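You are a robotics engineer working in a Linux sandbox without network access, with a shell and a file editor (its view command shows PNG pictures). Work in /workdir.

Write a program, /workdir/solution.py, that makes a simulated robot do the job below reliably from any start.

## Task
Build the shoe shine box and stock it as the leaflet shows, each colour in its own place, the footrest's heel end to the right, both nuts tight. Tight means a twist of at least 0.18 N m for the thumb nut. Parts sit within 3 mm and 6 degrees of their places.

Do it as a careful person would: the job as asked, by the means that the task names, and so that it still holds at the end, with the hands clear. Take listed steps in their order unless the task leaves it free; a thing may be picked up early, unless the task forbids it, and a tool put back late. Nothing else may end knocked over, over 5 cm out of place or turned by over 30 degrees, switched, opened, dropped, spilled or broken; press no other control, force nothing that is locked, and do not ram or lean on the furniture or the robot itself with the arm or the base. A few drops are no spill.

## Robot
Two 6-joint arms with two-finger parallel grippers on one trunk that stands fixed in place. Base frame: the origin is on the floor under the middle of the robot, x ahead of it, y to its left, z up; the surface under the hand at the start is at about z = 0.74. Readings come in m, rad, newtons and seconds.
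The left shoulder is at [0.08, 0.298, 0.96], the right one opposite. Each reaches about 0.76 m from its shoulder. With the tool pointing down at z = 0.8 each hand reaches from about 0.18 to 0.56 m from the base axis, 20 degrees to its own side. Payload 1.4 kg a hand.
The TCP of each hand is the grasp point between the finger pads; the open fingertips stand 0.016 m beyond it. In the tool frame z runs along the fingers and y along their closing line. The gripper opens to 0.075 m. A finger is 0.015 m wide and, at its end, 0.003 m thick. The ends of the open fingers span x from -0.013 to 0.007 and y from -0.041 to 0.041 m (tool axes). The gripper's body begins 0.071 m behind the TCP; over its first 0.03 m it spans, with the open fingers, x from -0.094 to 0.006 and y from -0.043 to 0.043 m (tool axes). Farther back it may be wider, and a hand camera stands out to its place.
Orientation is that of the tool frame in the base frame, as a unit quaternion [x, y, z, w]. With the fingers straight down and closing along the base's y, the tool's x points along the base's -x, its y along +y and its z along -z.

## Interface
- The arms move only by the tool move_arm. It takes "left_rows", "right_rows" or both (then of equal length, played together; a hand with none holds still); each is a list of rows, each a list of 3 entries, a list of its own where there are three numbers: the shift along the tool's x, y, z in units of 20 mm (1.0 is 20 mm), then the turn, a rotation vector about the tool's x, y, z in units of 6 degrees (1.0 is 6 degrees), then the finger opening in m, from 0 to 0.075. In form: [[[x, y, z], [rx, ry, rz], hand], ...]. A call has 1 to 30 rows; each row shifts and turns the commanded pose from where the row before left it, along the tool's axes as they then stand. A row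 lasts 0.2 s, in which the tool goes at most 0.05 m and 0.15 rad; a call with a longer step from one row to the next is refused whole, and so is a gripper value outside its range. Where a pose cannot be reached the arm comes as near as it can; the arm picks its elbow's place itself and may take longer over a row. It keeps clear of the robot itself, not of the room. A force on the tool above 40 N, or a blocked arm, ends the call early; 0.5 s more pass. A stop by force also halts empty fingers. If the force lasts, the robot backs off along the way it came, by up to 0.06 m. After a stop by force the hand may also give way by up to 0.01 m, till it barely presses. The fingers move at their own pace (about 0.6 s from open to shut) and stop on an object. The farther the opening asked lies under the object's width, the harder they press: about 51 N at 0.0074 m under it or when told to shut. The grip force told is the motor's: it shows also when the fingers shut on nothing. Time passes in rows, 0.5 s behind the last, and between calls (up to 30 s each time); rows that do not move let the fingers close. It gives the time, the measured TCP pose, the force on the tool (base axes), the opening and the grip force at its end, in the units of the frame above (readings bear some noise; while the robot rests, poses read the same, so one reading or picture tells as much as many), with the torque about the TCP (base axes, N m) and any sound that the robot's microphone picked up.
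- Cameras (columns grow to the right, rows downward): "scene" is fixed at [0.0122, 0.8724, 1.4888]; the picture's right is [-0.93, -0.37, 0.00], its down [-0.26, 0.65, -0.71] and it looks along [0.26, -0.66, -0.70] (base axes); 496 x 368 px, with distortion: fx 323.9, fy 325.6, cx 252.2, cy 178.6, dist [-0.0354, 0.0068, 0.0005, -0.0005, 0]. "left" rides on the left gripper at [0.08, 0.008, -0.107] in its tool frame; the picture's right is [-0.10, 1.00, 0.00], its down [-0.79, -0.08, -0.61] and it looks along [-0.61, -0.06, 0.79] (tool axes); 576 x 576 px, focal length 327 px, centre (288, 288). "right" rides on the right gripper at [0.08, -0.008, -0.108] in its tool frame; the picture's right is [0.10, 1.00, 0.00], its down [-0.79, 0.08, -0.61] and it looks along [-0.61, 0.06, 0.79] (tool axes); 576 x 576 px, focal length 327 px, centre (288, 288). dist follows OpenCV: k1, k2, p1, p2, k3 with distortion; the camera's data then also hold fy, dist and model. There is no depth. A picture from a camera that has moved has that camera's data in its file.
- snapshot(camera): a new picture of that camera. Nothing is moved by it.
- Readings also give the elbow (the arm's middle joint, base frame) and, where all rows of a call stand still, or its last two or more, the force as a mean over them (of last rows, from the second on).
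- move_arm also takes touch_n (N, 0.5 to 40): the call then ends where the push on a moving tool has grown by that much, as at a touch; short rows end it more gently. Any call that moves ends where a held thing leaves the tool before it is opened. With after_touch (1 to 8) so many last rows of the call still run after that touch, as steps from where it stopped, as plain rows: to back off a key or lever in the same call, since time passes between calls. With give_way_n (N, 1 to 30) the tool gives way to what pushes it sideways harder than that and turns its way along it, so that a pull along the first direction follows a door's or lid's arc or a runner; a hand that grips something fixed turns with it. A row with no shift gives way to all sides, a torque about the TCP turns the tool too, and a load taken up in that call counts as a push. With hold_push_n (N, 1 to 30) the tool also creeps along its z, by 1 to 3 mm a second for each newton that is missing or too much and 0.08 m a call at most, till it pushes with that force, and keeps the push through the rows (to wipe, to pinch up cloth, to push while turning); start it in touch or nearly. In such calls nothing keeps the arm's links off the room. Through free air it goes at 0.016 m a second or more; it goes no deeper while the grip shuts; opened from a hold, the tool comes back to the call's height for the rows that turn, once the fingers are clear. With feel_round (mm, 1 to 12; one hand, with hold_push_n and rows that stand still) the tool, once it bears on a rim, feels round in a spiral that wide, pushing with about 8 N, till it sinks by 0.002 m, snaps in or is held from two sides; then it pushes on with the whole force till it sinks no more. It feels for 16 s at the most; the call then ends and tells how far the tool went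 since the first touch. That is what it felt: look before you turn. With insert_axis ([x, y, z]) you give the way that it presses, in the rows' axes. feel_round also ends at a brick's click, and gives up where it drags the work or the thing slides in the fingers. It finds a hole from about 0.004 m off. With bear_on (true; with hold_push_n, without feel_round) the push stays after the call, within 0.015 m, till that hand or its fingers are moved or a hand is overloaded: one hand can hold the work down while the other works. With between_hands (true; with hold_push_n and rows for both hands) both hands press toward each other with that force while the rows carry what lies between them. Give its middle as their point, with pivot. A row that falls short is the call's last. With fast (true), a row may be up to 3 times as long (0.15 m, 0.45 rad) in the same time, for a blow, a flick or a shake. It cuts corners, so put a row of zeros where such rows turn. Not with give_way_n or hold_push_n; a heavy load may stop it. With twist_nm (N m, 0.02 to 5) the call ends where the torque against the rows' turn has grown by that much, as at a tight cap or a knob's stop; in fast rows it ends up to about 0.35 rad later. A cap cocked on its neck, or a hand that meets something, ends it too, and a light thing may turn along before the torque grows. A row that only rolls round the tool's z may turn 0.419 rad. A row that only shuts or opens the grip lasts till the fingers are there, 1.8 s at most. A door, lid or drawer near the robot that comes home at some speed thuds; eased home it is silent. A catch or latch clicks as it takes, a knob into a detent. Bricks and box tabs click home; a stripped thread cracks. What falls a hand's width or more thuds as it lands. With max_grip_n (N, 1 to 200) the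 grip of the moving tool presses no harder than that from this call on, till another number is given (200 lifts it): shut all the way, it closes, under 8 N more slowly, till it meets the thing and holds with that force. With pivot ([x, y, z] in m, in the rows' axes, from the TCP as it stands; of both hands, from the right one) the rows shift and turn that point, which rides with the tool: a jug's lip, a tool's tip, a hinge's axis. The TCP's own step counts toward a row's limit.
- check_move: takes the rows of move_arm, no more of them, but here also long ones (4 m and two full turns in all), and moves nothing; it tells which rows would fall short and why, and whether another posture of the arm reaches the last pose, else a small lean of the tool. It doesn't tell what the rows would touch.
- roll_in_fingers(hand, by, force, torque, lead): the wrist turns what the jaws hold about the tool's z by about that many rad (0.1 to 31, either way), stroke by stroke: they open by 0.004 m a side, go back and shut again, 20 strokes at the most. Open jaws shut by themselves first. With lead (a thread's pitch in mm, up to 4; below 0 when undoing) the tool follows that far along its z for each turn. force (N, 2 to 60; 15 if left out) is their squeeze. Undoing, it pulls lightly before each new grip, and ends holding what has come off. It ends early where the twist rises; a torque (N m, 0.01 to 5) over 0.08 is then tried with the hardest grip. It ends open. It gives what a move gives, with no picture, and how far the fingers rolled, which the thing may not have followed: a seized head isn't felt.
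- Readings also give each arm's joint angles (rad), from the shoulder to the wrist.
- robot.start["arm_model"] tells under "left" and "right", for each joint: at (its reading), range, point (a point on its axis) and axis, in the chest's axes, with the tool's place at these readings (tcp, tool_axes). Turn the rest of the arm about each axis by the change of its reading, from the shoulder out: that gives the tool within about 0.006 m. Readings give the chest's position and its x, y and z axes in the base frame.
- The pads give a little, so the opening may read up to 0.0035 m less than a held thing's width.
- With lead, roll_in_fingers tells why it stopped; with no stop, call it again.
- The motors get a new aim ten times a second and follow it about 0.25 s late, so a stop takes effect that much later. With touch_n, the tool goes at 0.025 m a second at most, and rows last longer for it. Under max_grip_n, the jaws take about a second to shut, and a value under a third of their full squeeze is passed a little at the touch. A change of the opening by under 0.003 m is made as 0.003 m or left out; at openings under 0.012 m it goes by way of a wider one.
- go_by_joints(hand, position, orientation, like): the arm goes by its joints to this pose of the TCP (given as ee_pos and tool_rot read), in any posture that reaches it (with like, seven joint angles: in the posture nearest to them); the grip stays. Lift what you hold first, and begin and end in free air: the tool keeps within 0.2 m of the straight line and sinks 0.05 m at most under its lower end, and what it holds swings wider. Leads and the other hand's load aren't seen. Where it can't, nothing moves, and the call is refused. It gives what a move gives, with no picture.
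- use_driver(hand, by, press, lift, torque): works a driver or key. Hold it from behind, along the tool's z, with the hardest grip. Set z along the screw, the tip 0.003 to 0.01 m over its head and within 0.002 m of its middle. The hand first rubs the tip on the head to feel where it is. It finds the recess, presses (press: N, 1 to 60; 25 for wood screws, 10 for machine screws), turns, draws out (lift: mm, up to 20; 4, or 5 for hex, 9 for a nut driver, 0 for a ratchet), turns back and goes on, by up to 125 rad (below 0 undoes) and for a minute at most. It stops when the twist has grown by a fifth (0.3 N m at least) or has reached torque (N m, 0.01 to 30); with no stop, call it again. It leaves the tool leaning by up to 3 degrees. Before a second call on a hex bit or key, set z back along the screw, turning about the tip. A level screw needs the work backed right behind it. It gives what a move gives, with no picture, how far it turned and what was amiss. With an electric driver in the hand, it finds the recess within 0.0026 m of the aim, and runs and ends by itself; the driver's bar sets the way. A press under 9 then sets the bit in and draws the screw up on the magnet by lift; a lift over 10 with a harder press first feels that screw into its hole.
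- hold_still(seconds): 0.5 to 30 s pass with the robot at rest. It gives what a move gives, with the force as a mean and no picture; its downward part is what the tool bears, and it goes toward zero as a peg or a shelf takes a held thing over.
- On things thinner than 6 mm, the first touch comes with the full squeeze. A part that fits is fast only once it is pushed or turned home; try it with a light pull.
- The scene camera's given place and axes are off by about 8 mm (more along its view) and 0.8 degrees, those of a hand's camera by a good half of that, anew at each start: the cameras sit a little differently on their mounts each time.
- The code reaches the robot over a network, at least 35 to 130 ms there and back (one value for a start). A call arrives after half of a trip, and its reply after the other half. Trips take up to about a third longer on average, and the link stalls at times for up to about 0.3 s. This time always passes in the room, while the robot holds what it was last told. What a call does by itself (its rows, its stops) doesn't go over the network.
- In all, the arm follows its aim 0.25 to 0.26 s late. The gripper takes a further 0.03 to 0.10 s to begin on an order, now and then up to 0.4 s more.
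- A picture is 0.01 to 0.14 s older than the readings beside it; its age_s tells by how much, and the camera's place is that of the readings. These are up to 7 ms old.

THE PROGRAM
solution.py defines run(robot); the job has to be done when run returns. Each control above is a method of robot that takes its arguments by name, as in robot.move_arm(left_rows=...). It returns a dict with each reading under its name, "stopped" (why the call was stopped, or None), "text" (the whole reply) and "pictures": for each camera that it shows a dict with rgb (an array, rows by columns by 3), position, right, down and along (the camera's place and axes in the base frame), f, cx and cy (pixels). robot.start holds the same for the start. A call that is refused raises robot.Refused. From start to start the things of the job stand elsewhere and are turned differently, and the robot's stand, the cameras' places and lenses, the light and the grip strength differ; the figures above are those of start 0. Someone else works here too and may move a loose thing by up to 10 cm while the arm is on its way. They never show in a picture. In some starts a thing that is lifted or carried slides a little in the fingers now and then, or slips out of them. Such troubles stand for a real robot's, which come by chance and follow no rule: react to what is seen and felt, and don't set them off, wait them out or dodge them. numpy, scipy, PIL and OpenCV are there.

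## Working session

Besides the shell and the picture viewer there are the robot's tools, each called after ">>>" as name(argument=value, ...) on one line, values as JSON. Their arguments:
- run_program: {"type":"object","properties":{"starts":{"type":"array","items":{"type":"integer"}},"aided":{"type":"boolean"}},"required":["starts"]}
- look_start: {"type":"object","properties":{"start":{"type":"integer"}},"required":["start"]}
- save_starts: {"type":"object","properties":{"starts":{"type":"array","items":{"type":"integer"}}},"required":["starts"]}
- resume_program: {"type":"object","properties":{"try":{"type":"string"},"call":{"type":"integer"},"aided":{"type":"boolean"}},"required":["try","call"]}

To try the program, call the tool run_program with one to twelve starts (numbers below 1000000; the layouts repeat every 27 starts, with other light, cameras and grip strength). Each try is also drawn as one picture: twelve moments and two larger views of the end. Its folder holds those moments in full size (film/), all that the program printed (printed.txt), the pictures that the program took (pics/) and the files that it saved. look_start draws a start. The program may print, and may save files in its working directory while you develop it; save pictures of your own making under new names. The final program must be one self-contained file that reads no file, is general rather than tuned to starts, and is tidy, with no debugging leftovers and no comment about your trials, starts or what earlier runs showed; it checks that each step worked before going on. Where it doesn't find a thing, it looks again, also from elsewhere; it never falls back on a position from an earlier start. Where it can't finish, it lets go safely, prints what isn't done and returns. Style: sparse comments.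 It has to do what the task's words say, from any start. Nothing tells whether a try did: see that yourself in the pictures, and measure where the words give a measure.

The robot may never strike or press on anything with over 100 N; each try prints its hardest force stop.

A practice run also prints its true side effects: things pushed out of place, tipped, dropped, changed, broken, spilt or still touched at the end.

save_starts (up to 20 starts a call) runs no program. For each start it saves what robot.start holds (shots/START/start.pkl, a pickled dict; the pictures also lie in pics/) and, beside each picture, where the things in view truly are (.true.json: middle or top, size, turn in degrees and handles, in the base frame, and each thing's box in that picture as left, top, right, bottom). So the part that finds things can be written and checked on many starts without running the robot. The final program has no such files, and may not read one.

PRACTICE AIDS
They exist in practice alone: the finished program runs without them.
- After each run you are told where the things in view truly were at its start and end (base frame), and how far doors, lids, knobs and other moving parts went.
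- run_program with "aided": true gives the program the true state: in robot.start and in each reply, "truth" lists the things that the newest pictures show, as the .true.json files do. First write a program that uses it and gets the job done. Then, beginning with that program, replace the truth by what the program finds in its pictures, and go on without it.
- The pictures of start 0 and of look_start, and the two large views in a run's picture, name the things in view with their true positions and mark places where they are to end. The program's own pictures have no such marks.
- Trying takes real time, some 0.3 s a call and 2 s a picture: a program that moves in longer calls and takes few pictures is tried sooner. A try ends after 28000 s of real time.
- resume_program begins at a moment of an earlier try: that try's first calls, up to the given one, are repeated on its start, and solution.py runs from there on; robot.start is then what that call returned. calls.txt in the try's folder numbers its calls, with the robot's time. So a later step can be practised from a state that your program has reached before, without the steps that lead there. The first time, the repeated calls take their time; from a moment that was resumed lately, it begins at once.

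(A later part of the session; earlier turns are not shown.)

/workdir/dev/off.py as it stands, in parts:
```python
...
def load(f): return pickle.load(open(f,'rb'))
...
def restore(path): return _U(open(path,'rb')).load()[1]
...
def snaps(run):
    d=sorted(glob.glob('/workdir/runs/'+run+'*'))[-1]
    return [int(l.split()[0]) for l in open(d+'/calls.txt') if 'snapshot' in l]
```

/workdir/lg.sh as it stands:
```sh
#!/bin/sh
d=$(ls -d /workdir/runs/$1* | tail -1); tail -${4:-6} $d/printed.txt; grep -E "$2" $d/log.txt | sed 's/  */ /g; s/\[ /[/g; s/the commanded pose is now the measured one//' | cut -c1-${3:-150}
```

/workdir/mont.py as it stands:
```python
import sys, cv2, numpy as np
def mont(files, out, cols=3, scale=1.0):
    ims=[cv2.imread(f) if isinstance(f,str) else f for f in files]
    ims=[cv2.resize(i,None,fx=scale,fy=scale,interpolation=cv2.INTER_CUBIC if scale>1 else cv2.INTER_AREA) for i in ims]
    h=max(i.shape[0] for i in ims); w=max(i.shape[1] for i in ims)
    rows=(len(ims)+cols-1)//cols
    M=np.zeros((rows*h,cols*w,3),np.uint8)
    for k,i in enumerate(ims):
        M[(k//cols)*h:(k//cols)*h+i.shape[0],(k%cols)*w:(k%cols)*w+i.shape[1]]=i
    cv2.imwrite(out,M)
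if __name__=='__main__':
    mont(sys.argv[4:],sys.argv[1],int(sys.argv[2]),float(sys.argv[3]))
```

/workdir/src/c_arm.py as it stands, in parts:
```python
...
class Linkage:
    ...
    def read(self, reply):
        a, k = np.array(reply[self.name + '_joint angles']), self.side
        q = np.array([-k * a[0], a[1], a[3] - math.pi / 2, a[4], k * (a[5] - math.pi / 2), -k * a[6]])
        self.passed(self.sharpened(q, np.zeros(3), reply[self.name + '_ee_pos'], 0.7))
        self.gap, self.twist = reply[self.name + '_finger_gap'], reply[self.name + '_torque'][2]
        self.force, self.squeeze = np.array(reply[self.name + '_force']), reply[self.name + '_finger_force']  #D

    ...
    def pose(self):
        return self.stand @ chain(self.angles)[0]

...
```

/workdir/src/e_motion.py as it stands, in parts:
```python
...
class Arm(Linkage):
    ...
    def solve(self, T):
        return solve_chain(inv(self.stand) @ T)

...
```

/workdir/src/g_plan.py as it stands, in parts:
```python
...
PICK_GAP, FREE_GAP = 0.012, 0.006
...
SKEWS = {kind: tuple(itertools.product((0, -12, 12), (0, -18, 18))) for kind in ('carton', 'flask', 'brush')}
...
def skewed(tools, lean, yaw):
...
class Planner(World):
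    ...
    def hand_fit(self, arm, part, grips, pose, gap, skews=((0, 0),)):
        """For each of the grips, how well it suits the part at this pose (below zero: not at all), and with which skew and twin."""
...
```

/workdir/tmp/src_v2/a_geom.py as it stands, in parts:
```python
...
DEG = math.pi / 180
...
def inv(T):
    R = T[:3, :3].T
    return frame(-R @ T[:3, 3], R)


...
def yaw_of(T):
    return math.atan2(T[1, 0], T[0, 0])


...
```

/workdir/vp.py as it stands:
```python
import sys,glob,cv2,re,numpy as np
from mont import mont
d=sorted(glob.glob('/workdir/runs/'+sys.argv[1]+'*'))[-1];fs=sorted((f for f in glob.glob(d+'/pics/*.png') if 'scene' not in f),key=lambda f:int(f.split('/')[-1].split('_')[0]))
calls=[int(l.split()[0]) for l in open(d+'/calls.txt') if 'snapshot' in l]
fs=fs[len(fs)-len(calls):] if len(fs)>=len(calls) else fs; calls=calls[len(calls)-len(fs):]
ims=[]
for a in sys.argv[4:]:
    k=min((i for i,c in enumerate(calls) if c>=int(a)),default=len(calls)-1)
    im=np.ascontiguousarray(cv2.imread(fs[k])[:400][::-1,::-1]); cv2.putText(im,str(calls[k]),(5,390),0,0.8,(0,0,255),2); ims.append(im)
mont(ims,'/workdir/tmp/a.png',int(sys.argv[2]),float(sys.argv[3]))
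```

View /workdir/tmp/a.png

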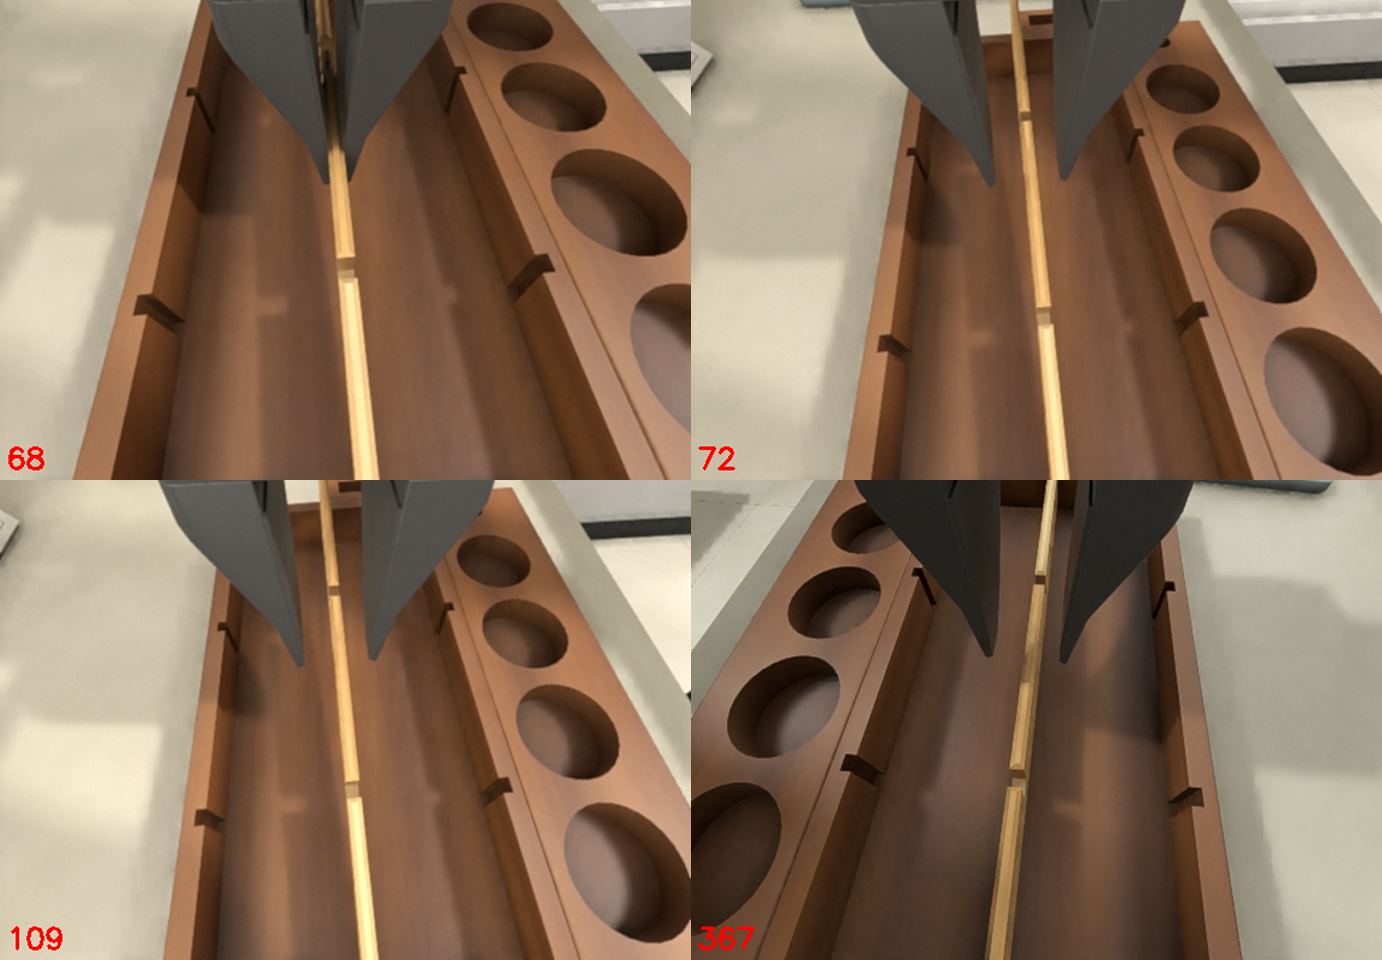

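```bash
cd /workdir; ./lg.sh 020_start3 "PLAN|TROUBLE|FAIL|REFIT|RESULT|TIGHT|nut at" 110 1 | awk '{k=$2" "$3" "$4" "$5" "$6" "$7" "$8; if(k!=p)print; p=k}'; ./lg.sh 020_start14 "PLAN|TROUBLE|FAIL|REFIT|RESULT|TIGHT|nut at" 110 1
```

```text
failed ['the short divider could not be done', 'the short divider could not be done'] 3813s
[50] PLAN long divider 2.1 left [-1. 0. 22.9] 7.0 (0, 0) False False
[77] RESULT long divider [-0.9 -0.2 0.1 -25.2 -1.8 0.3]
[77] PLAN short divider 1.8 left [12.1 0. 30.5] 21.0 (0, 0) False False
[85] REFIT short divider q 0.70 -> 0.86 [-0.2 -0.1 -4.1 -0.3 -21.6 -2.9]
[100] RESULT short divider [1.6 -0.7 -0.1 -10.3 -55. 3.7]
[100] TROUBLE short divider the short divider cannot be reached
[213] FAIL 2 Lost('the short divider could not be done')
[215] PLAN black brush 2.1 right [-1. 0. 50.4] 7.0 (0, 0) False False
[237] RESULT black brush [0.7 -0.3 0.1 -5.1 -14.6 0.4]
[237] PLAN brown brush 2.1 right [0. 0. 50.5] 0.0 (0, 0) False False
[259] RESULT brown brush [1. -0.1 0.1 -6.7 -45.3 -2.7]
[259] PLAN natural brush 2.1 right [0. 0. 50.5] 0.0 (0, 0) False False
[283] RESULT natural brush [-1.4 0.6 0.4 0.8 23.9 -4.7]
[283] PLAN blue carton 1.9 right [1.9 -0. 49.8] 14.0 (0, 0) False False
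[296] REFIT blue carton q 0.59 -> 0.76 [-0. 0.7 -2.6 -22. -1.9 1.3]
[314] RESULT blue carton [2.4 0.1 -0.3 -0.8 -3.5 -4. ]
[314] PLAN blue carton 1.8 left [0. 0. 50.] 0.0 (0, 0) False False
[321] TROUBLE blue carton the left arm was stopped: stopped in row 7 (left hand): the held thing left the tool
[332] PLAN blue carton 1.6 left [0. 0. 56.] 0.0 (0, 0) False False
[359] RESULT blue carton [-0.6 -0.7 -0.2 -2.8 -6.2 -2.2]
[359] PLAN flask 2.0 right [1.9 -0. 49.8] 14.0 (0, 0) False False
[392] RESULT flask [0.3 -0.5 -0. -0.4 -6.8 -1.2]
[392] PLAN green carton 2.0 right [1. -0. 49.9] 7.0 (0, 0) False False
[417] RESULT green carton [0.8 -0.1 -0.2 1.7 -5.6 5.5]
[417] PLAN black jar 2.2 right [0. 0. 40.] 0.0 (0, 0) False False
[425] REFIT black jar q 0.63 -> 0.76 [18. -7.5 1.1 -186.1 -449.3 3.2]
[507] TROUBLE black jar the black jar does not go in
[509] PLAN black jar 2.2 right [2.6 0.6 42.9] 27.9 (0, 0) False False
[528] REFIT black jar q 0.38 -> 0.71 [11.2 -13.3 7.7 -391.5 -336.7 -6.2]
[545] RESULT black jar [1.9 1.2 -0.4 15.5 -29.7 0. ]
[545] PLAN brown jar 2.2 right [0. 0. 40.] 0.0 (0, 0) False False
[566] RESULT brown jar [0.3 0.4 -0.1 14.7 -8.7 0. ]
[566] PLAN oxblood jar 2.2 right [0. 0. 40.] 0.0 (0, 0) False False
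[587] RESULT oxblood jar [1.7 0.7 0.1 9.4 -20.6 0. ]
[587] PLAN neutral jar 2.2 right [0. 0. 40.] 0.0 (0, 0) False False
[606] RESULT neutral jar [1.2 -0.2 -0.1 -3. -32.1 0. ]
[606] PLAN black dauber 2.2 right [0. 0. 70.] 0.0 (0, 0) False False
[622] REFIT black dauber q 0.58 -> 0.70 [-10.2 4.7 -16.4 109.9 319.5 32.5]
[625] REFIT black dauber q 0.43 -> 0.75 [17.9 -7. 4.3 -115.9 -303.3 -12. ]
[640] REFIT black dauber q 0.58 -> 0.71 [-11.9 3.1 2. 52.7 181.9 13.5]
[643] REFIT black dauber q 0.43 -> 0.72 [14. -3.5 -3.5 -38.7 -173.2 2.6]
[645] REFIT black dauber q 0.65 -> 0.81 [-5.8 1.6 7.4 5.7 29.4 1. ]
[657] RESULT black dauber False
[679] PLAN black dauber 1.4 left [-0. -7.3 66.2] 60.0 (0, 0) False False
[702] REFIT black dauber q 0.55 -> 0.67 [-0.6 -7. -1.4 -148.6 5.8 -2.9]
[707] REFIT black dauber q 0.50 -> 0.72 [-1.9 14.3 5.4 297.8 37.8 4. ]
[721] RESULT black dauber [0. 0.9 0.6 11.6 -34.5 0. ]
[721] PLAN natural dauber 2.2 right [0. 0. 70.] 0.0 (0, 0) False False
[749] RESULT natural dauber [0.7 -1. 0.2 -3.7 -3. 0. ]
[768] TROUBLE short divider the short divider cannot be reached
[880] FAIL 2 Lost('the short divider could not be done')
[882] PLAN upright 1.5 left [4.6 -0. 86.6] 35.0 (0, 0) False False
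[890] REFIT upright q 0.52 -> 0.79 [0.7 -1.4 -3. -9.7 -6.3 -3.7]
[911] RESULT upright [0.8 0.3 -0.2 -1.5 -1.3 -4.9]
[911] PLAN upright 1.8 left [0. 3.8 87.1] 28.0 (0, 0) False False
[939] RESULT upright [0.1 0. -0.3 1.8 0. -3.5]
[939] PLAN footrest 1.9 left [-1.9 0. 10.8] 14.0 (0, 0) False False
[966] RESULT footrest [-0.8 -0.6 -0.1 6.8 1.5 0.7]
[966] PLAN nut 1.9 left [0. 0. 19.] 0.0 (0, 0) False False
[1005] RESULT nut [0. -0.3 0. -13.3 -4.5 0. ]
[1007] nut at [0.6 -0.3 5.8 3.1 9.9 -0. ]
[1067] TIGHT
[1068] nut at [0.6 -0.8 0.3 -3. 4.6 -0. ]
[1068] PLAN nut 1.3 left [-4.4 -1.2 17.6] 35.0 (0, 0) False False
[1122] RESULT nut [0.1 0.1 0.1 -13. 26. 0. ]
[1125] nut at [0. -0. 3.9 1.7 -5.5 0. ]
[1186] TIGHT
[1187] nut at [-1. -0.6 -0.9 1.2 0.6 -0.1]
failed [] 4822s
[52] PLAN long divider 1.8 left [-2.9 0. 28.5] 21.0 (0, 0) False False
[82] REFIT long divider q 0.76 -> 0.90 [0.1 -0.5 0.9 -43.4 -2.3 8.1]
[114] TROUBLE long divider the long divider cannot be put in as it is held
[116] PLAN long divider 2.3 left [0.5 0.3 31.9] 14.3 (0, 0) [520. 480. 740.] False
[123] PLAN long divider 1.9 left [-2.9 0. 22.5] 21.0 (0, 0) False False
[163] REFIT long divider q 0.79 -> 0.92 [-0.9 -1.8 1. -98.1 34. 1. ]
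[167] RESULT long divider [0.4 -0. 15.9 -16.1 -104. 1.7]
[167] PLAN long divider 2.0 right [1.9 -0. 22.8] 14.0 (5, 0) False False
[189] RESULT long divider [0.5 0.4 -0.1 -7. -7.5 1.5]
[189] PLAN short divider 1.7 left [-30.9 0. 30.5] 21.0 (0, 0) False False
[201] REFIT short divider q 0.78 -> 0.91 [-2.1 -0.3 1.1 1.6 25.5 -8.2]
[211] REFIT short divider q 0.64 -> 0.87 [-3.4 -0.4 -11.6 14.1 83. -9.9]
[215] RESULT short divider [0.6 -3. 9.4 -30.6 9.9 -8. ]
[215] PLAN short divider 2.0 right [-29. 0. 23.9] 7.0 (0, 0) False False
[222] REFIT short divider q 0.51 -> 0.89 [-4.7 -1.1 13.6 2.1 -223.2 -23.7]
[224] TROUBLE short divider the short divider cannot be put in as it is held
[226] PLAN short divider 1.9 right [-21.1 -0.2 17.1] 5.8 (0, 0) [500. -220. 740.] False
[233] PLAN short divider 2.0 right [13.1 0. 23.8] 14.0 (0, 0) False False
[257] RESULT short divider [-0.1 0.9 0.2 -3.8 -4.9 0.8]
[257] PLAN short divider 1.6 left [-30.9 0. 30.5] 21.0 (5, 0) False False
[283] REFIT short divider q 0.69 -> 0.91 [4.3 0.3 6.3 9.5 -246.5 6.4]
[317] RESULT short divider [1.3 -0.3 0.2 10.2 -42. 2. ]
[317] PLAN black brush 1.8 right [14.9 -0. 50. ] 21.0 (0, 0) False False
[373] RESULT black brush [0.6 0.1 -0.1 2.1 25.4 -2.3]
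[373] PLAN brown brush 2.0 right [1.9 -0. 50.3] 14.0 (0, 0) False False
[398] RESULT brown brush [-0.5 0.8 0.1 -2.7 2.5 -3.4]
[398] PLAN natural brush 2.0 right [-1. 0. 50.4] 7.0 (0, 0) False False
[422] RESULT natural brush [0.6 -0.3 0. -2.2 -2.5 1.4]
[422] PLAN blue carton 1.3 right [5.4 -0. 47.9] 42.0 (0, 0) False False
[430] REFIT blue carton q 0.66 -> 0.80 [-0. -0.7 -1.7 -56.5 -1.4 -2.3]
[443] RESULT blue carton [0.6 1.2 -0.2 10.9 -2.8 -8.6]
[443] PLAN flask 1.6 right [4.6 -0. 54.6] 35.0 (0, 0) False False
[494] RESULT flask [1.5 -1.3 -0.1 0. -4. 6. ]
[494] PLAN green carton -0.0 right [-34.1 0. 57.8] 62.0 (12, 0) [540. -400. 744.] False
[501] TROUBLE green carton the green carton has shifted in the fingers
[504] PLAN green carton 2.3 right [-33.6 0. 61.6] 62.2 (0, 0) False False
[506] REFIT green carton q 0.35 -> 0.58 [-0.1 -31.3 -32.3 -475.4 1.3 2.9]
[506] TROUBLE green carton the green carton cannot be put in as it is held
[509] PLAN green carton 2.3 right [-45.5 0. 82.7] 89.4 (0, 0) [474.8 -1.2 979.3] True
[511] TROUBLE green carton the green carton has shifted in the fingers
[513] PLAN green carton 2.3 right [-45.5 0. 82.7] 89.4 (0, 0) [420.1 -93.2 870.5] True
[515] TROUBLE green carton the green carton has shifted in the fingers
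[517] PLAN green carton 2.3 right [-45.5 0. 82.7] 89.4 (0, 0) [438.6 -111.9 889.3] True
[519] TROUBLE green carton the green carton has shifted in the fingers
[521] PLAN green carton 2.3 right [-45.5 0. 82.7] 89.4 (0, 0) [403.7 71.2 955.2] True
[523] REFIT green carton q 0.21 -> 0.51 [-16. 19.7 20.6 324.8 39.9 189.3]
[531] PLAN green carton 2.1 left [32.1 -0.1 57.5] 41.7 (0, 0) [620. -40. 740.] False
[533] REFIT green carton q 0.53 -> 0.94 [-9.3 0.2 -6.6 2.1 203.3 2.9]
[538] PLAN green carton 1.5 right [4.6 -0. 48.6] 35.0 (0, 0) False False
[559] REFIT green carton q 0.63 -> 0.79 [0.4 -12.4 -9.8 -283.7 -9.1 2.5]
[562] REFIT green carton q 0.59 -> 0.76 [-0.3 9. 11.7 255.2 4.5 -3.7]
[573] REFIT green carton q 0.67 -> 0.80 [0.1 -12.5 -10.3 -279.2 -2.5 7.5]
[576] REFIT green carton q 0.59 -> 0.75 [-0.4 9.6 13.4 283.9 4.2 -3.4]
[586] REFIT green carton q 0.61 -> 0.77 [0.2 -13.1 -10.2 -284.1 -2.5 7.5]
[589] REFIT green carton q 0.61 -> 0.76 [-0.1 9.9 13.4 284.3 2.6 -7.5]
[606] RESULT green carton [1. 2. -0.5 8.1 -3.7 2.1]
[606] PLAN black jar 2.2 right [0. 0. 40.] 0.0 (0, 0) False False
[628] RESULT black jar [-0. -0.6 -0.1 7.3 1.6 -0. ]
[628] PLAN brown jar 2.2 right [0. 0. 40.] 0.0 (0, 0) False False
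[649] RESULT brown jar [0.4 0.5 -0.1 12.3 -13.5 0. ]
[649] PLAN oxblood jar 2.2 right [0. 0. 40.] 0.0 (0, 0) False False
[655] TROUBLE oxblood jar the right arm was stopped: stopped in row 6 (right hand): the held thing left the to
[666] PLAN oxblood jar 2.2 right [0. 0. 40.] 0.0 (0, 0) False False
[686] RESULT oxblood jar [-0.5 -0.4 0.2 -13.3 -4.1 0. ]
[686] PLAN neutral jar 2.2 right [0. 0. 40.] 0.0 (0, 0) False False
[704] RESULT neutral jar [0.8 0.7 0.2 16.3 -24.2 0. ]
[704] PLAN black dauber 2.1 right [0.9 -0.3 69.9] 7.0 (0, 0) False False
[712] REFIT black dauber q 0.64 -> 0.80 [-1.7 2.1 1.6 24.1 22.2 0.1]
[729] RESULT black dauber [-0.2 1.7 0.4 -16. 25.8 0. ]
[729] PLAN natural dauber 2.2 right [0. 0. 70.] 0.0 (0, 0) False False
[756] RESULT natural dauber [0.1 -0.1 0.1 -9. -1.5 0. ]
[766] TROUBLE black brush the black brush cannot be reached
[777] PLAN flask 1.5 right [3.8 -0. 55.1] 28.0 (0, 0) False False
[817] RESULT flask [1.5 -3.1 -0. 2.8 -7.1 1.3]
[817] PLAN flask 1.2 right [3.8 0. 61.1] 28.0 (12, 0) False False
[840] REFIT flask q 0.55 -> 0.68 [3.6 -2.7 -0.1 -47.1 -65.3 6.3]
[845] REFIT flask q 0.65 -> 0.82 [4. 0.9 0.7 18. -74.3 -2.6]
[874] RESULT flask [2.3 -1.3 -0.1 -0.1 2. -0.3]
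[874] PLAN flask 1.4 right [3.8 -0. 55.1] 28.0 (0, 0) False False
[902] RESULT flask [0.7 -0.2 -0.3 1.9 -6. -0.7]
[902] PLAN green carton 1.9 right [1.9 -0. 55.8] 14.0 (0, 0) False False
[929] RESULT green carton [0.2 -1. -0.8 -0.2 -7.5 1.2]
[929] PLAN upright 2.0 left [0. 0. 88.] 0.0 (5, 0) [460.2 132.9 751. ] False
[957] PLAN upright 1.6 right [-0. -4.6 86.6] 35.0 (-5, 0) False False
[986] RESULT upright [-0.2 0. 0.1 12.9 -0.7 8.2]
[986] PLAN upright 1.6 left [0. 4.6 86.6] 35.0 (0, 0) False False
[1017] RESULT upright [0.1 0.6 -0. 9.2 -0.1 -8.6]
[1017] PLAN footrest 1.8 left [-31.9 0. 10.8] 14.0 (0, 0) False False
[1044] RESULT footrest [0.9 0.3 -0.1 7.9 -0.4 -2.6]
[1044] PLAN nut 1.9 left [0. 0. 19.] 0.0 (0, 0) False False
[1080] RESULT nut [0.8 -0.1 0. -21.6 6.5 0. ]
[1082] nut at [-0.1 0.1 6.3 -4.1 -2.8 0. ]
[1143] TIGHT
[1144] nut at [-0.2 -0.2 0.9 -6. 4.8 0. ]
[1144] PLAN nut 1.1 left [-1.4 5.2 15.4] 42.0 (0, 0) False False
[1206] RESULT nut [-0.9 -1.4 -0.4 -7.7 8.7 0. ]
[1209] nut at [0.4 0.5 6.3 -10.2 -4. 0. ]
[1270] TIGHT
[1271] nut at [0.8 -0.1 1.1 -3.4 -2.2 0.1]
```

```bash
cd /workdir; export OMP_NUM_THREADS=1 OPENBLAS_NUM_THREADS=1; cat > tmp/t.py <<'E'
exec(open('dev/off.py').read())
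job=restore('runs/020_start3/s2.pk')
for p in job.parts[11:18]+job.parts[:1]: print(p.name,p.pose[:3,3]*1e3,round(yaw_of(p.pose)/DEG), (inv(job.trays[0].pose)@p.pose)[:3,3]*1e3)
print(job.box.pose[:3,3], yaw_of(job.box.pose)/DEG, job.leaflet.pose[:3,3], job.trays[0].pose[:3,3], yaw_of(job.trays[0].pose)/DEG)
p=[p for p in job.parts if p.kind=='short divider' and p.seat is None][0]
arm=job.left
for grips in (p.usual,p.spare):
  for skews in (SKEWS['any'],SKEWS['brush']):
    m=job.hand_fit(arm,p,grips,p.pose,PICK_GAP,skews)[0]; print((m>0).sum(), m.max())
    sq=p.pose@p.twins[:,None]@grips.grasps
    tools=np.array([skewed(sq,*s) for s in skews]); room=arm.solve(tools)[1]; print('reach',(room>0.05).sum(), room.max())
print(snaps('020_start3')[30:50])
E
python3 tmp/t.py; python3 vp.py 020_start3 2 1 105 107 109 111
```

```text
upright [548.5  289.19 743.86] 97 [41.62 28.92  3.32]
nut [486.8  262.79 744.29] -5 [-19.12   0.4    3.75]
upright [620.97 264.27 746.28] 88 [114.91   6.54   5.74]
nut [414.07 268.09 744.24] -5 [-91.99   3.17   3.7 ]
long divider [422.03 -47.   749.09] -95 [ -73.1  -311.45    8.55]
short divider [583.7  313.73 746.46] -2 [75.95 54.67  5.92]
short divider [417.46 -93.79 748.89] -5 [ -76.04 -358.37    8.35]
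footrest [504.6  188.49 753.89] -2 [  1.24 -73.24  13.35]
[ 0.39 -0.05  0.74] -94.98962162016744 [ 0.68 -0.18  0.74] [0.51 0.26 0.74] -1.9895195717615881
0 -0.925
reach 174 1.2778357838898076
0 -0.675500385208241
reach 527 1.2894847482207015
0 -0.925
reach 386 1.2969714505916312
2 0.6651109885970292
reach 1149 1.2894847482207015
[104, 106, 108, 111, 115, 117, 119, 121, 125, 127, 129, 131, 135, 137, 139, 141, 145, 147, 149, 151]
```

```bash
cd /workdir; python3 vp.py 020_start3 2 1.1 104 106 108 111; cat vp.py; cat dev/mock.py; python3 - <<'E'
import json,glob,numpy as np
for s in range(27):
    d={}
    for f in glob.glob(f'shots/{s}/pics/*.true.json'):
        j=json.load(open(f))
        for t in (j if isinstance(j,list) else j.get('things',j)):
            d[(t['name'],tuple(np.round(t.get('middle',t.get('top')),3)))]=t
    if s==0: print(list(d.values())[0]); print(sorted(k[0] for k in d))
E
```

```text
import sys,glob,cv2,re,numpy as np
from mont import mont
d=sorted(glob.glob('/workdir/runs/'+sys.argv[1]+'*'))[-1];fs=sorted((f for f in glob.glob(d+'/pics/*.png') if 'scene' not in f),key=lambda f:int(f.split('/')[-1].split('_')[0]))
calls=[int(l.split()[0]) for l in open(d+'/calls.txt') if 'snapshot' in l]
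fs=fs[len(fs)-len(calls):] if len(fs)>=len(calls) else fs; calls=calls[len(calls)-len(fs):]
ims=[]
for a in sys.argv[4:]:
    k=min((i for i,c in enumerate(calls) if c>=int(a)),default=len(calls)-1)
    im=np.ascontiguousarray(cv2.imread(fs[k])[:400][::-1,::-1]); cv2.putText(im,str(calls[k]),(5,390),0,0.8,(0,0,255),2); ims.append(im)
mont(ims,'/workdir/tmp/a.png',int(sys.argv[2]),float(sys.argv[3]))
exec(open('/workdir/dev/off.py').read())
CALLS=[0]
def save(*a): pass
class Bot:
    class Refused(Exception): pass
class Mock(Job):
    """Kinematics only: no contacts, and every fit succeeds."""
    n=0; clock=0; want=0.026; turns=0
    def call(s,control,**k):
        s.n+=1; s.clock+=.7
        for a in s.arms:
            rows=k.get(a.name+'_rows')
            if rows:
                assert len(rows)<=30; s.clock+=.2*len(rows)
                T=chain(a.aim)[0]
                for sh,w,g in rows:
                    assert norm(sh)<=2.5 and norm(w)*6*DEG<=.15
                    T=T@frame(np.array(sh)*.02,turn(np.array(w)*6*DEG)); aim=solve_chain(T)[0]
                    a.passed(np.clip(a.q,aim-a.drag*.9,aim+a.drag*.9))
                a.gap=g or s.want; a.twist=.4
        stop=None
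        if 'twist_nm' in k:
            s.turns+=1; stop='torque' if s.turns%3==0 else None
        return {'stopped':stop}
    def grasp(s,arm,part,grasp,width,skew=(0,0)): s.want=width; Job.grasp(s,arm,part,grasp,width,skew)
    def hand_over(s,part,leg): s.want=leg.taker.width; Job.hand_over(s,part,leg)
    def picture(s,arm): s.n+=1; return View(arm,dict(rgb=np.zeros((576,576,3),np.uint8),f=327,cx=288,cy=288),[])
    def track(s,*a,**k): return True
    def refit(s,v,part,starts,S):
        if len(starts)==1: s.put(part,starts[0],S,part.parent)
    def nut_height(s,arm,nut): Job.nut_height(s,arm,nut); return .001
def fresh(job,cls=Mock):
    for p in job.parts+[job.box]:
        f=Part(p.kind); p.usual,p.spare,p.squeeze,p.shape=f.usual,f.spare,f.squeeze,f.shape; p.last=getattr(p,'last',None)
    for a in job.arms: a.drag,a.bias=MM*np.array([5.3,13.5,8,6,6.7,6.6]),np.zeros(6)
    job.__class__=cls; job.robot=Bot
    return job
def only(*keys):
    global log
    def log(*a):
        if a[0] in keys: print(*[(f'{x:.1f}' if isinstance(x,float) else (np.round(x,1) if isinstance(x,np.ndarray) else x)) for x in a])
if __name__=='__main__' and sys.argv[0].endswith('mock.py'):
    only('TROUBLE','stroke',*os.environ.get('K','').split())
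    for run in sys.argv[1:]:
        job=fresh(restore(glob.glob(f'/workdir/runs/{run}*/box.pk')[0])); print(run); t=time.time()
        for step in STEPS: job.install(*step)
        print(job.n,'calls',round(job.clock),'s',round(time.time()-t),'cpu')
        job.touch(job.parts[0],job.parts[1],STUD); job.inspect()Traceback (most recent call last):
  File "<stdin>", line 7, in <module>
    return _wrapfunc(a, 'round', decimals=decimals, out=out)
    return _wrapit(obj, method, *args, **kwds)
    result = getattr(arr, method)(*args, **kwds)
TypeError: unsupported operand type(s) for *: 'NoneType' and 'float'
```

View /workdir/tmp/a.png

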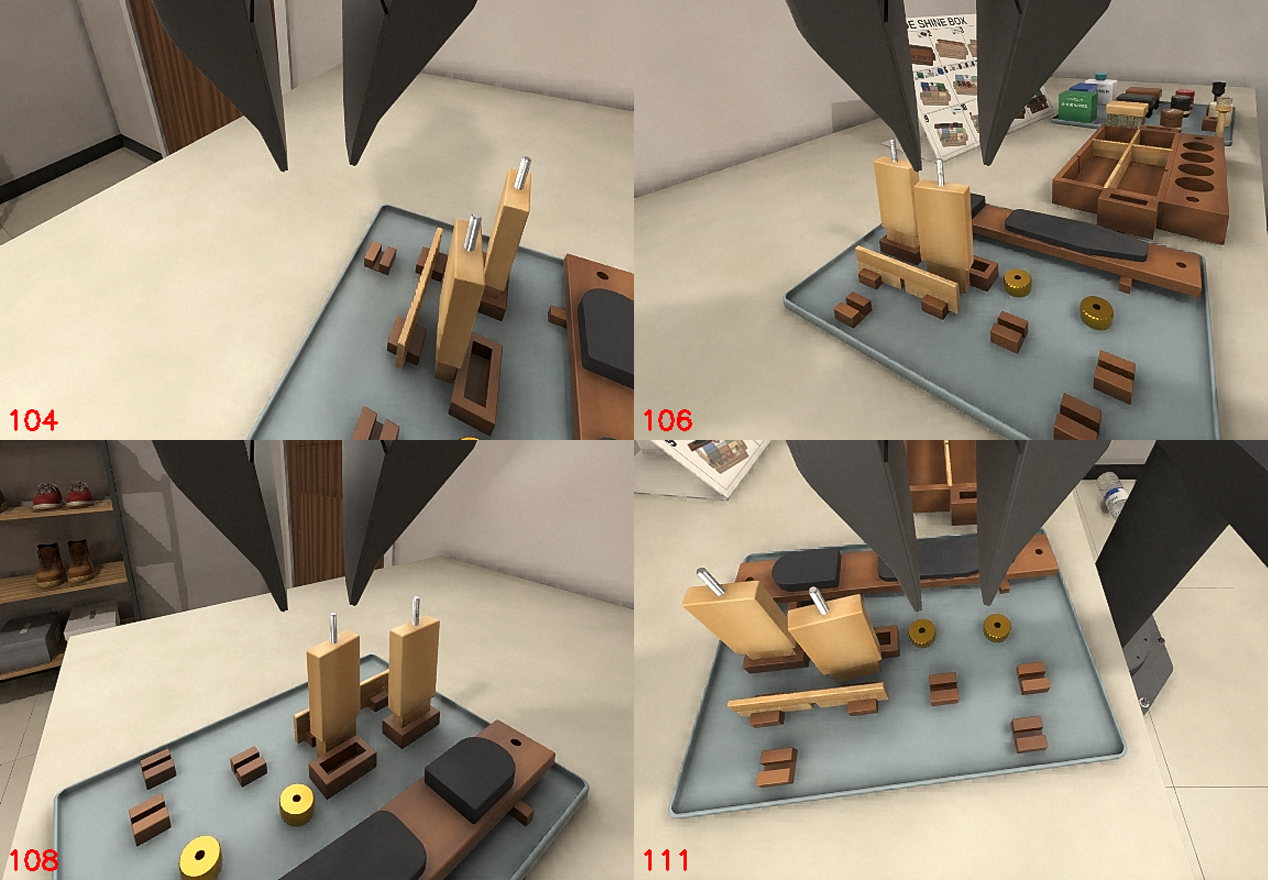

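```bash
cd /workdir; python3 vp.py 020_start3 3 0.8 425 427 528 622 625 640; cp tmp/a.png tmp/b.png; python3 vp.py 020_start14 3 0.8 501 506 511 556 559 562; python3 -c "
import cv2,numpy as np
cv2.imwrite('tmp/a.png',np.vstack([cv2.imread('tmp/b.png'),cv2.imread('tmp/a.png')]))"; sed -n '/^class Outline/,/^class Belief/p' src/d_vision.py
```

```text
class Outline:
    """The edges of a shape that a view should show, for finding the nudge that lays them on the picture."""

    def __init__(self, view, shape, pose, others, margin=3):
        self.view, self.origin = view, pose[:3, 3]
        p, t, w = shape.outline(apply(inv(pose), view.eye))
        p, t = apply(pose, p), t @ pose[:3, :3].T
        ok = w > 0
        ok[ok] = view.sees(p[ok], [(shape, pose, 0.25 * MM)] + others, margin)
        self.points, self.tangents, self.weights = p[ok], t[ok], w[ok]
        self.count = float(self.weights.sum())
        if self.count:
            self.uv, self.flow = view.project(self.points), view.flow(self.points, self.origin)
            self.normals = view.normals(self.points, self.tangents)

    def metric(self):
        return np.einsum('nij,nik->jk', self.flow, self.flow) / len(self.flow)

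    def score(self, nudges, spread, most=140):
        k = slice(None, None, len(self.uv) // most + 1)
        uv = self.uv[k] + (nudges @ self.flow[k].reshape(-1, 6).T).reshape(len(nudges), -1, 2)
        near = np.where(self.view.within(uv, 1), self.view.closeness(uv, self.normals[k], spread), 0.3)
        return near @ self.weights[k] / self.weights[k].sum()

    def equations(self, reach):
        """Normal equations for a further nudge, and the weight of the edges that were met closely."""
        shift, clear = self.view.edges_near(self.uv, self.normals, reach)
        J = np.einsum('ni,nij->nj', self.normals, self.flow)
        w = self.weights * clear / (1 + (shift / (0.25 * reach)) ** 2)
        met = float(self.weights @ (np.minimum(2 * clear, 1) * np.exp(-0.5 * (shift / 0.7) ** 2)))
        w *= min(1, 0.1 + 12 / max(w.sum(), 1)) / 0.35 ** 2
        return J.T @ (J * w[:, None]), J.T @ (w * shift), met


class Match:
    """The nudge, within the covariance S, that best lays a shape on its edges in some views."""

    def __init__(self, views, shape, pose, S, others):
        self.views, self.shape, self.start, self.S, self.others = views, shape, pose, S, others
        self.quality = self.count = self.surprise = 0.0
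        self.nudge = np.zeros(6)
        best = None
        for guess in self._guesses():
            trial = self._settle(guess)
            if trial and (best is None or trial[0] > best[0]):
                best = trial
        if best:
            _, self.quality, self.count, self.surprise, self.nudge, self.H, self.g = best
        self.pose = nudged(pose, self.nudge)

    def _outlines(self, d, margin=3):
        pose = nudged(self.start, d)
        found = (Outline(v, self.shape, pose, self.others(v), margin) for v in self.views)
        return [o for o in found if o.count > 3]

    def _guesses(self):
        outlines = self._outlines(np.zeros(6))
        if not outlines:
            return []
        counts = np.array([o.count for o in outlines])
        counts /= counts.sum()
        metric = sum(o.metric() * c for o, c in zip(outlines, counts))
        values, vectors = np.linalg.eigh(self.S)
        root = vectors * np.sqrt(np.maximum(values, 0))
        gains, axes = np.linalg.eigh(root.T @ metric @ root)
        root, gains = root @ axes, np.sqrt(np.maximum(gains, 1e-9))
        if gains[-1] < 0.6:
            return [np.zeros(6)]
        rng = np.random.default_rng(0)
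        radius = gains[-1]
        u = rng.normal(size=(int(np.clip(250 * radius, 300, 2500)), 6)) * np.minimum(1.4, 0.4 + 2.5 * gains / radius)
        while True:
            radius *= 0.45
            d = u @ root.T
            merit = sum(o.score(d, max(0.9, 0.55 * radius)) * c for o, c in zip(outlines, counts)) - 0.003 * (u * u).sum(1)
            u = u[np.argsort(-merit)]
            kept = []
            for row in u[:400]:
                if len(kept) < 24 and (not kept or (((row - kept) * gains) ** 2).sum(1).min() > max(0.7, 0.5 * radius) ** 2):
                    kept.append(row)
            if radius < 0.6:
                break
            u = np.repeat(kept, 40, 0)
            u += rng.normal(size=u.shape) * np.minimum(0.6, 0.7 * radius / gains) * (np.arange(len(u)) % 40 > 0)[:, None]
        chosen = kept[:1]
        for row in kept:
            if len(chosen) < 3 and (((row - chosen) * gains) ** 2).sum(1).min() > 2.0 ** 2:
                chosen.append(row)
        return np.array(chosen) @ root.T

    def _settle(self, d):
        for reach in (3.5, 2.5, 2, 2):
            outlines = self._outlines(d)
            if not outlines:
                return None
            H, g, met = (sum(x) for x in zip(*(o.equations(reach) for o in outlines)))
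            g = g + H @ d
            u = np.linalg.solve(np.eye(6) + H @ self.S, g)
            d = self.S @ u
        count, surprise = sum(o.count for o in outlines), float(u @ d)
        return met / (count + 5) - 0.003 * surprise, met / count, count, surprise, d, H, g


class Thing:
    """A rigid thing; its pose is kept relative to what carries it: the room, the box or a hand."""

    folds = 1

    def __init__(self, name, shape, colour=None):
        self.name, self.shape, self.colour = name, shape, colour
        self.parent = self.local = None

    @property
    def pose(self):
        return self.parent.pose @ self.local if self.parent else self.local

    def paint_of(self, paint):
        return {'own': self.colour, 'tuft': 'bristle' if self.colour == 'beech' else 'black'}.get(paint, paint)

    @property
    def paints(self):
        return {self.paint_of(p) for p in self.shape.paints if p}

    def nudge(self, d):
        if self.local is not None:
            self.local = nudged(self.local, d)

    def sway(self, point, size):
        A = self.parent.sway(point, size) if self.parent else np.zeros((6, size))
        R = self.parent.pose[:3, :3] if self.parent else np.eye(3)
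        A[:, self.span] = moved_to(point, self.pose[:3, 3]) @ np.kron(np.eye(2), R)
        return A


class Belief:
```

View /workdir/tmp/a.png

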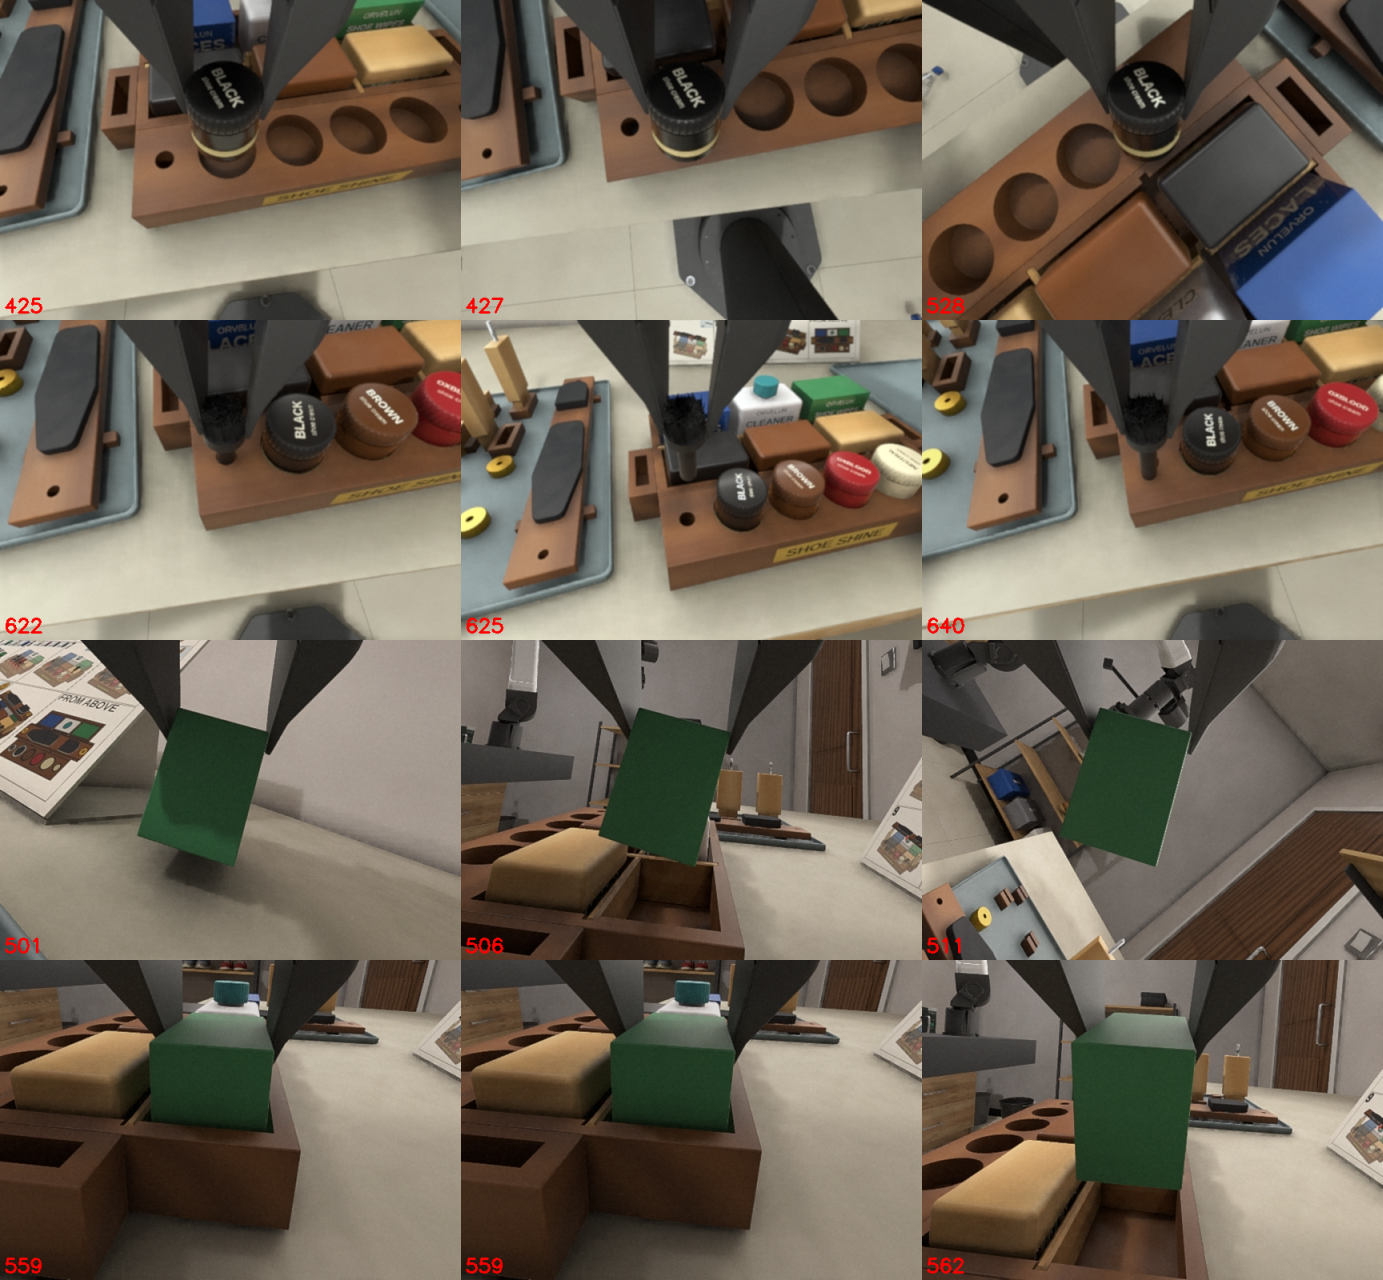

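```bash
cd /workdir; grep -n "LIMIT\|solve_chain" src/*.py; grep -h "said" runs/0{1[3-9],20}*/log.txt | sed 's/^\[[0-9]*\] *//; s/[-0-9.]\+/N/g' | sort | uniq -c | sort -rn | cut -c1-260 | head -20; export OMP_NUM_THREADS=1 OPENBLAS_NUM_THREADS=1; cat > tmp/t.py <<'E'
exec(open('dev/off.py').read())
np.set_printoptions(precision=0)
for f in sorted(glob.glob('runs/0*/box.pk'))[-12:]:
    try: job=restore(f)
    except Exception as e: continue
    print(f[5:18], *[a.errors[:6]*1e3 for a in job.arms])
E
python3 tmp/t.py; sed -n '/^class View/,/^class Outline/p' src/d_vision.py | grep -A22 "def edges_near"; cat dev/ed.py
```

```text
src/c_arm.py:6:LIMIT = np.array([[-1.7, -1.536, -1.536, -1.536, -1.536, -2.059], [1.7, 2.059, 1.483, 1.536, 1.536, 2.059]])
src/c_arm.py:38:def solve_chain(T):
src/c_arm.py:54:    room = np.minimum(q - LIMIT[0], LIMIT[1] - q).min(-1)
src/e_motion.py:46:        return solve_chain(inv(self.stand) @ T)
src/e_motion.py:62:        T = self.foot @ chain(np.clip(self.q, LIMIT[0] + 0.01, LIMIT[1] - 0.01))[0]
src/e_motion.py:63:        self.aim = solve_chain(inv(self.foot) @ T)[0]
src/e_motion.py:108:        return np.clip(self.solve(np.array(way[1:]))[0], *LIMIT)
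src/g_plan.py:59:    angles, room = solve_chain(poses)
src/g_plan.py:102:        return np.clip(options[np.argmax(np.minimum(room, 0.04))], LIMIT[0] + 0.02, LIMIT[1] - 0.02)
src/g_plan.py:122:                middle = np.clip((a + b) / 2 + rng.normal(size=6) * (0.3, 0.25, 0.2, 0.15, 0.1, 0.4), LIMIT[0] + 0.05, LIMIT[1] - 0.05)
src/g_plan.py:238:        angles = self.rng.uniform(LIMIT[0] + 0.15, LIMIT[1] - 0.15, (150000, 6))
     43 said move_arm left hand out of reach, approached as far as the arm can: row N (row N: joint N at its end (N is at the shoulder); short by N m and N rad)
     32 said move_arm the left tool went since the first touch: [N, N, N]
     21 said move_arm the left tool went since the first touch: [N, N, N] | stopped in row N (left hand): it sank and bears again, or is held from two sides; the commanded pose is now the measured one
      8 said move_arm the right tool went since the first touch: [N, N, N]
      6 said move_arm stopped in row N (right hand): the torque grew by the amount asked; the commanded pose is now the measured one
      5 said roll_in_fingers fingers rolled: N | strokes: N | stopped: the grip shut on nothing
      5 said move_arm the right tool went since the first touch: [N, N, N] | stopped in row N (right hand): it sank and bears again, or is held from two sides; the commanded pose is now the measured one
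      4 said move_arm stopped in row N (left hand): the torque grew by the amount asked; the commanded pose is now the measured one
      3 said roll_in_fingers fingers rolled: N | strokes: N
      2 said move_arm stopped in row N (right hand): the held thing left the tool; the commanded pose is now the measured one
      2 said move_arm stopped in row N (left hand): the held thing left the tool; the commanded pose is now the measured one
      2 said move_arm heard: crack
      1 said roll_in_fingers heard: thud | fingers rolled: N | strokes: N | stopped: the grip shut on nothing
      1 said move_arm heard: thud, thud
012_start25/b [  9.   0.   2.  26. -30. -16.] [ 16.   6.  -5.   5. -37. -23.]
012_start26/b [ 24.   2.   1.  54. -14. -28.] [ 25.   1. -14. -40.  -7.  27.]
016_start14/b [ 10.  14.  -1. -17. -23.   7.] [  3.  12. -15.  12.  -0.  -2.]
016_start26/b [ 26.  11.  -5.  52. -14. -26.] [ 26.   3. -10. -47.  -8.  25.]
017_start0/bo [  4.  -3.   1.  47.   6. -36.] [  6.  -7.  -8.  23.  17. -17.]
017_start25/b [  8.   0.  -3.  31. -29. -10.] [ 16.   7.  -1.   3. -37. -23.]
017_start7/bo [ 37.  -7.   5.  46. -61.  -7.] [ 21.  -2. -14. -36. -10. -54.]
018_start25/b [  6.   5. -11.  35. -29. -13.] [ 13.   7.   3.  -5. -36. -21.]
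018_start7/bo [ 41.   8.   1.  43. -61.  -2.] [ 17.  -0.  -7. -43.  -8. -55.]
020_start14/b [  5.   4.   3. -15. -24.   7.] [-1.  7. -8.  0. -0. -1.]
020_start18/b [  1.  -1. -21. -85.  -7. -13.] [-24.   2.   5.  66.  31.  35.]
020_start3/bo [ -2. -11.  17.  21.  38. -11.] [  3.  -1.  -7.  14.  25. -28.]
    def edges_near(self, uv, normals, reach):
        """The offset along each normal of the likeliest edge within reach, and how clear it is."""
        s = np.arange(-reach - 1, reach + 1.01, 0.5)
        along = normals[:, ::-1] * (1, -1)
        grid = (uv[:, None, None] + normals[:, None, None] * s[:, None, None]
                + along[:, None, None] * np.array([[-1.0], [0], [1]])).reshape(len(uv), -1, 2).astype(np.float32)
        line = cv2.remap(self.light, grid, None, cv2.INTER_CUBIC, borderMode=cv2.BORDER_REPLICATE)
        line = line.reshape(len(uv), len(s), 3, 3).mean(2)
        slope = np.linalg.norm(line[:, 2:] - line[:, :-2], axis=2)
        clear = (slope * 116 / (np.maximum(line[:, 1:-1].mean(2), 0) + 0.004) ** 0.55)[:, 1:-1]
        before, here, after, s = slope[:, :-2], slope[:, 1:-1], slope[:, 2:], s[2:-2]
        merit = np.where((here >= before) & (here > after), np.sqrt(clear) * np.exp(-0.5 * (s / (0.6 * reach)) ** 2), 0)
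        at = np.arange(len(uv)), merit.argmax(1)
        bend = np.minimum(before[at] - 2 * here[at] + after[at], -1e-9)
        shift = s[at[1]] + np.clip(0.25 * (before[at] - after[at]) / bend, -0.3, 0.3)
        return shift, np.where((merit[at] > 0) & (clear[at] > 3), np.minimum(clear[at] / 12, 1), 0)

    @cached_property
    def cells(self):
        cell = ((np.log(self.light / self.arm.white + 0.015) @ TONES - TONE_LOW) / TONE_STEP).astype(np.int32)
        return np.ravel_multi_index(cell.transpose(2, 0, 1), TONE_COUNT, mode='clip').astype(np.int32)

    def likeness(self, *paints):
def sub(path, old, new, n=1):
    path = '/workdir/src/' + path + '.py'; s = open(path).read()
    assert s.count(old) == n, (path, s.count(old), old)
    open(path, 'w').write(s.replace(old, new))
def cut(path, start, end, new):
    path = '/workdir/src/' + path + '.py'; s = open(path).read()
    assert s.count(start) == 1, (path, s.count(start), start)
    i = s.index(start); j = len(s) if end is None else s.index(end, i + 1)
    open(path, 'w').write(s[:i] + new + s[j:])
```

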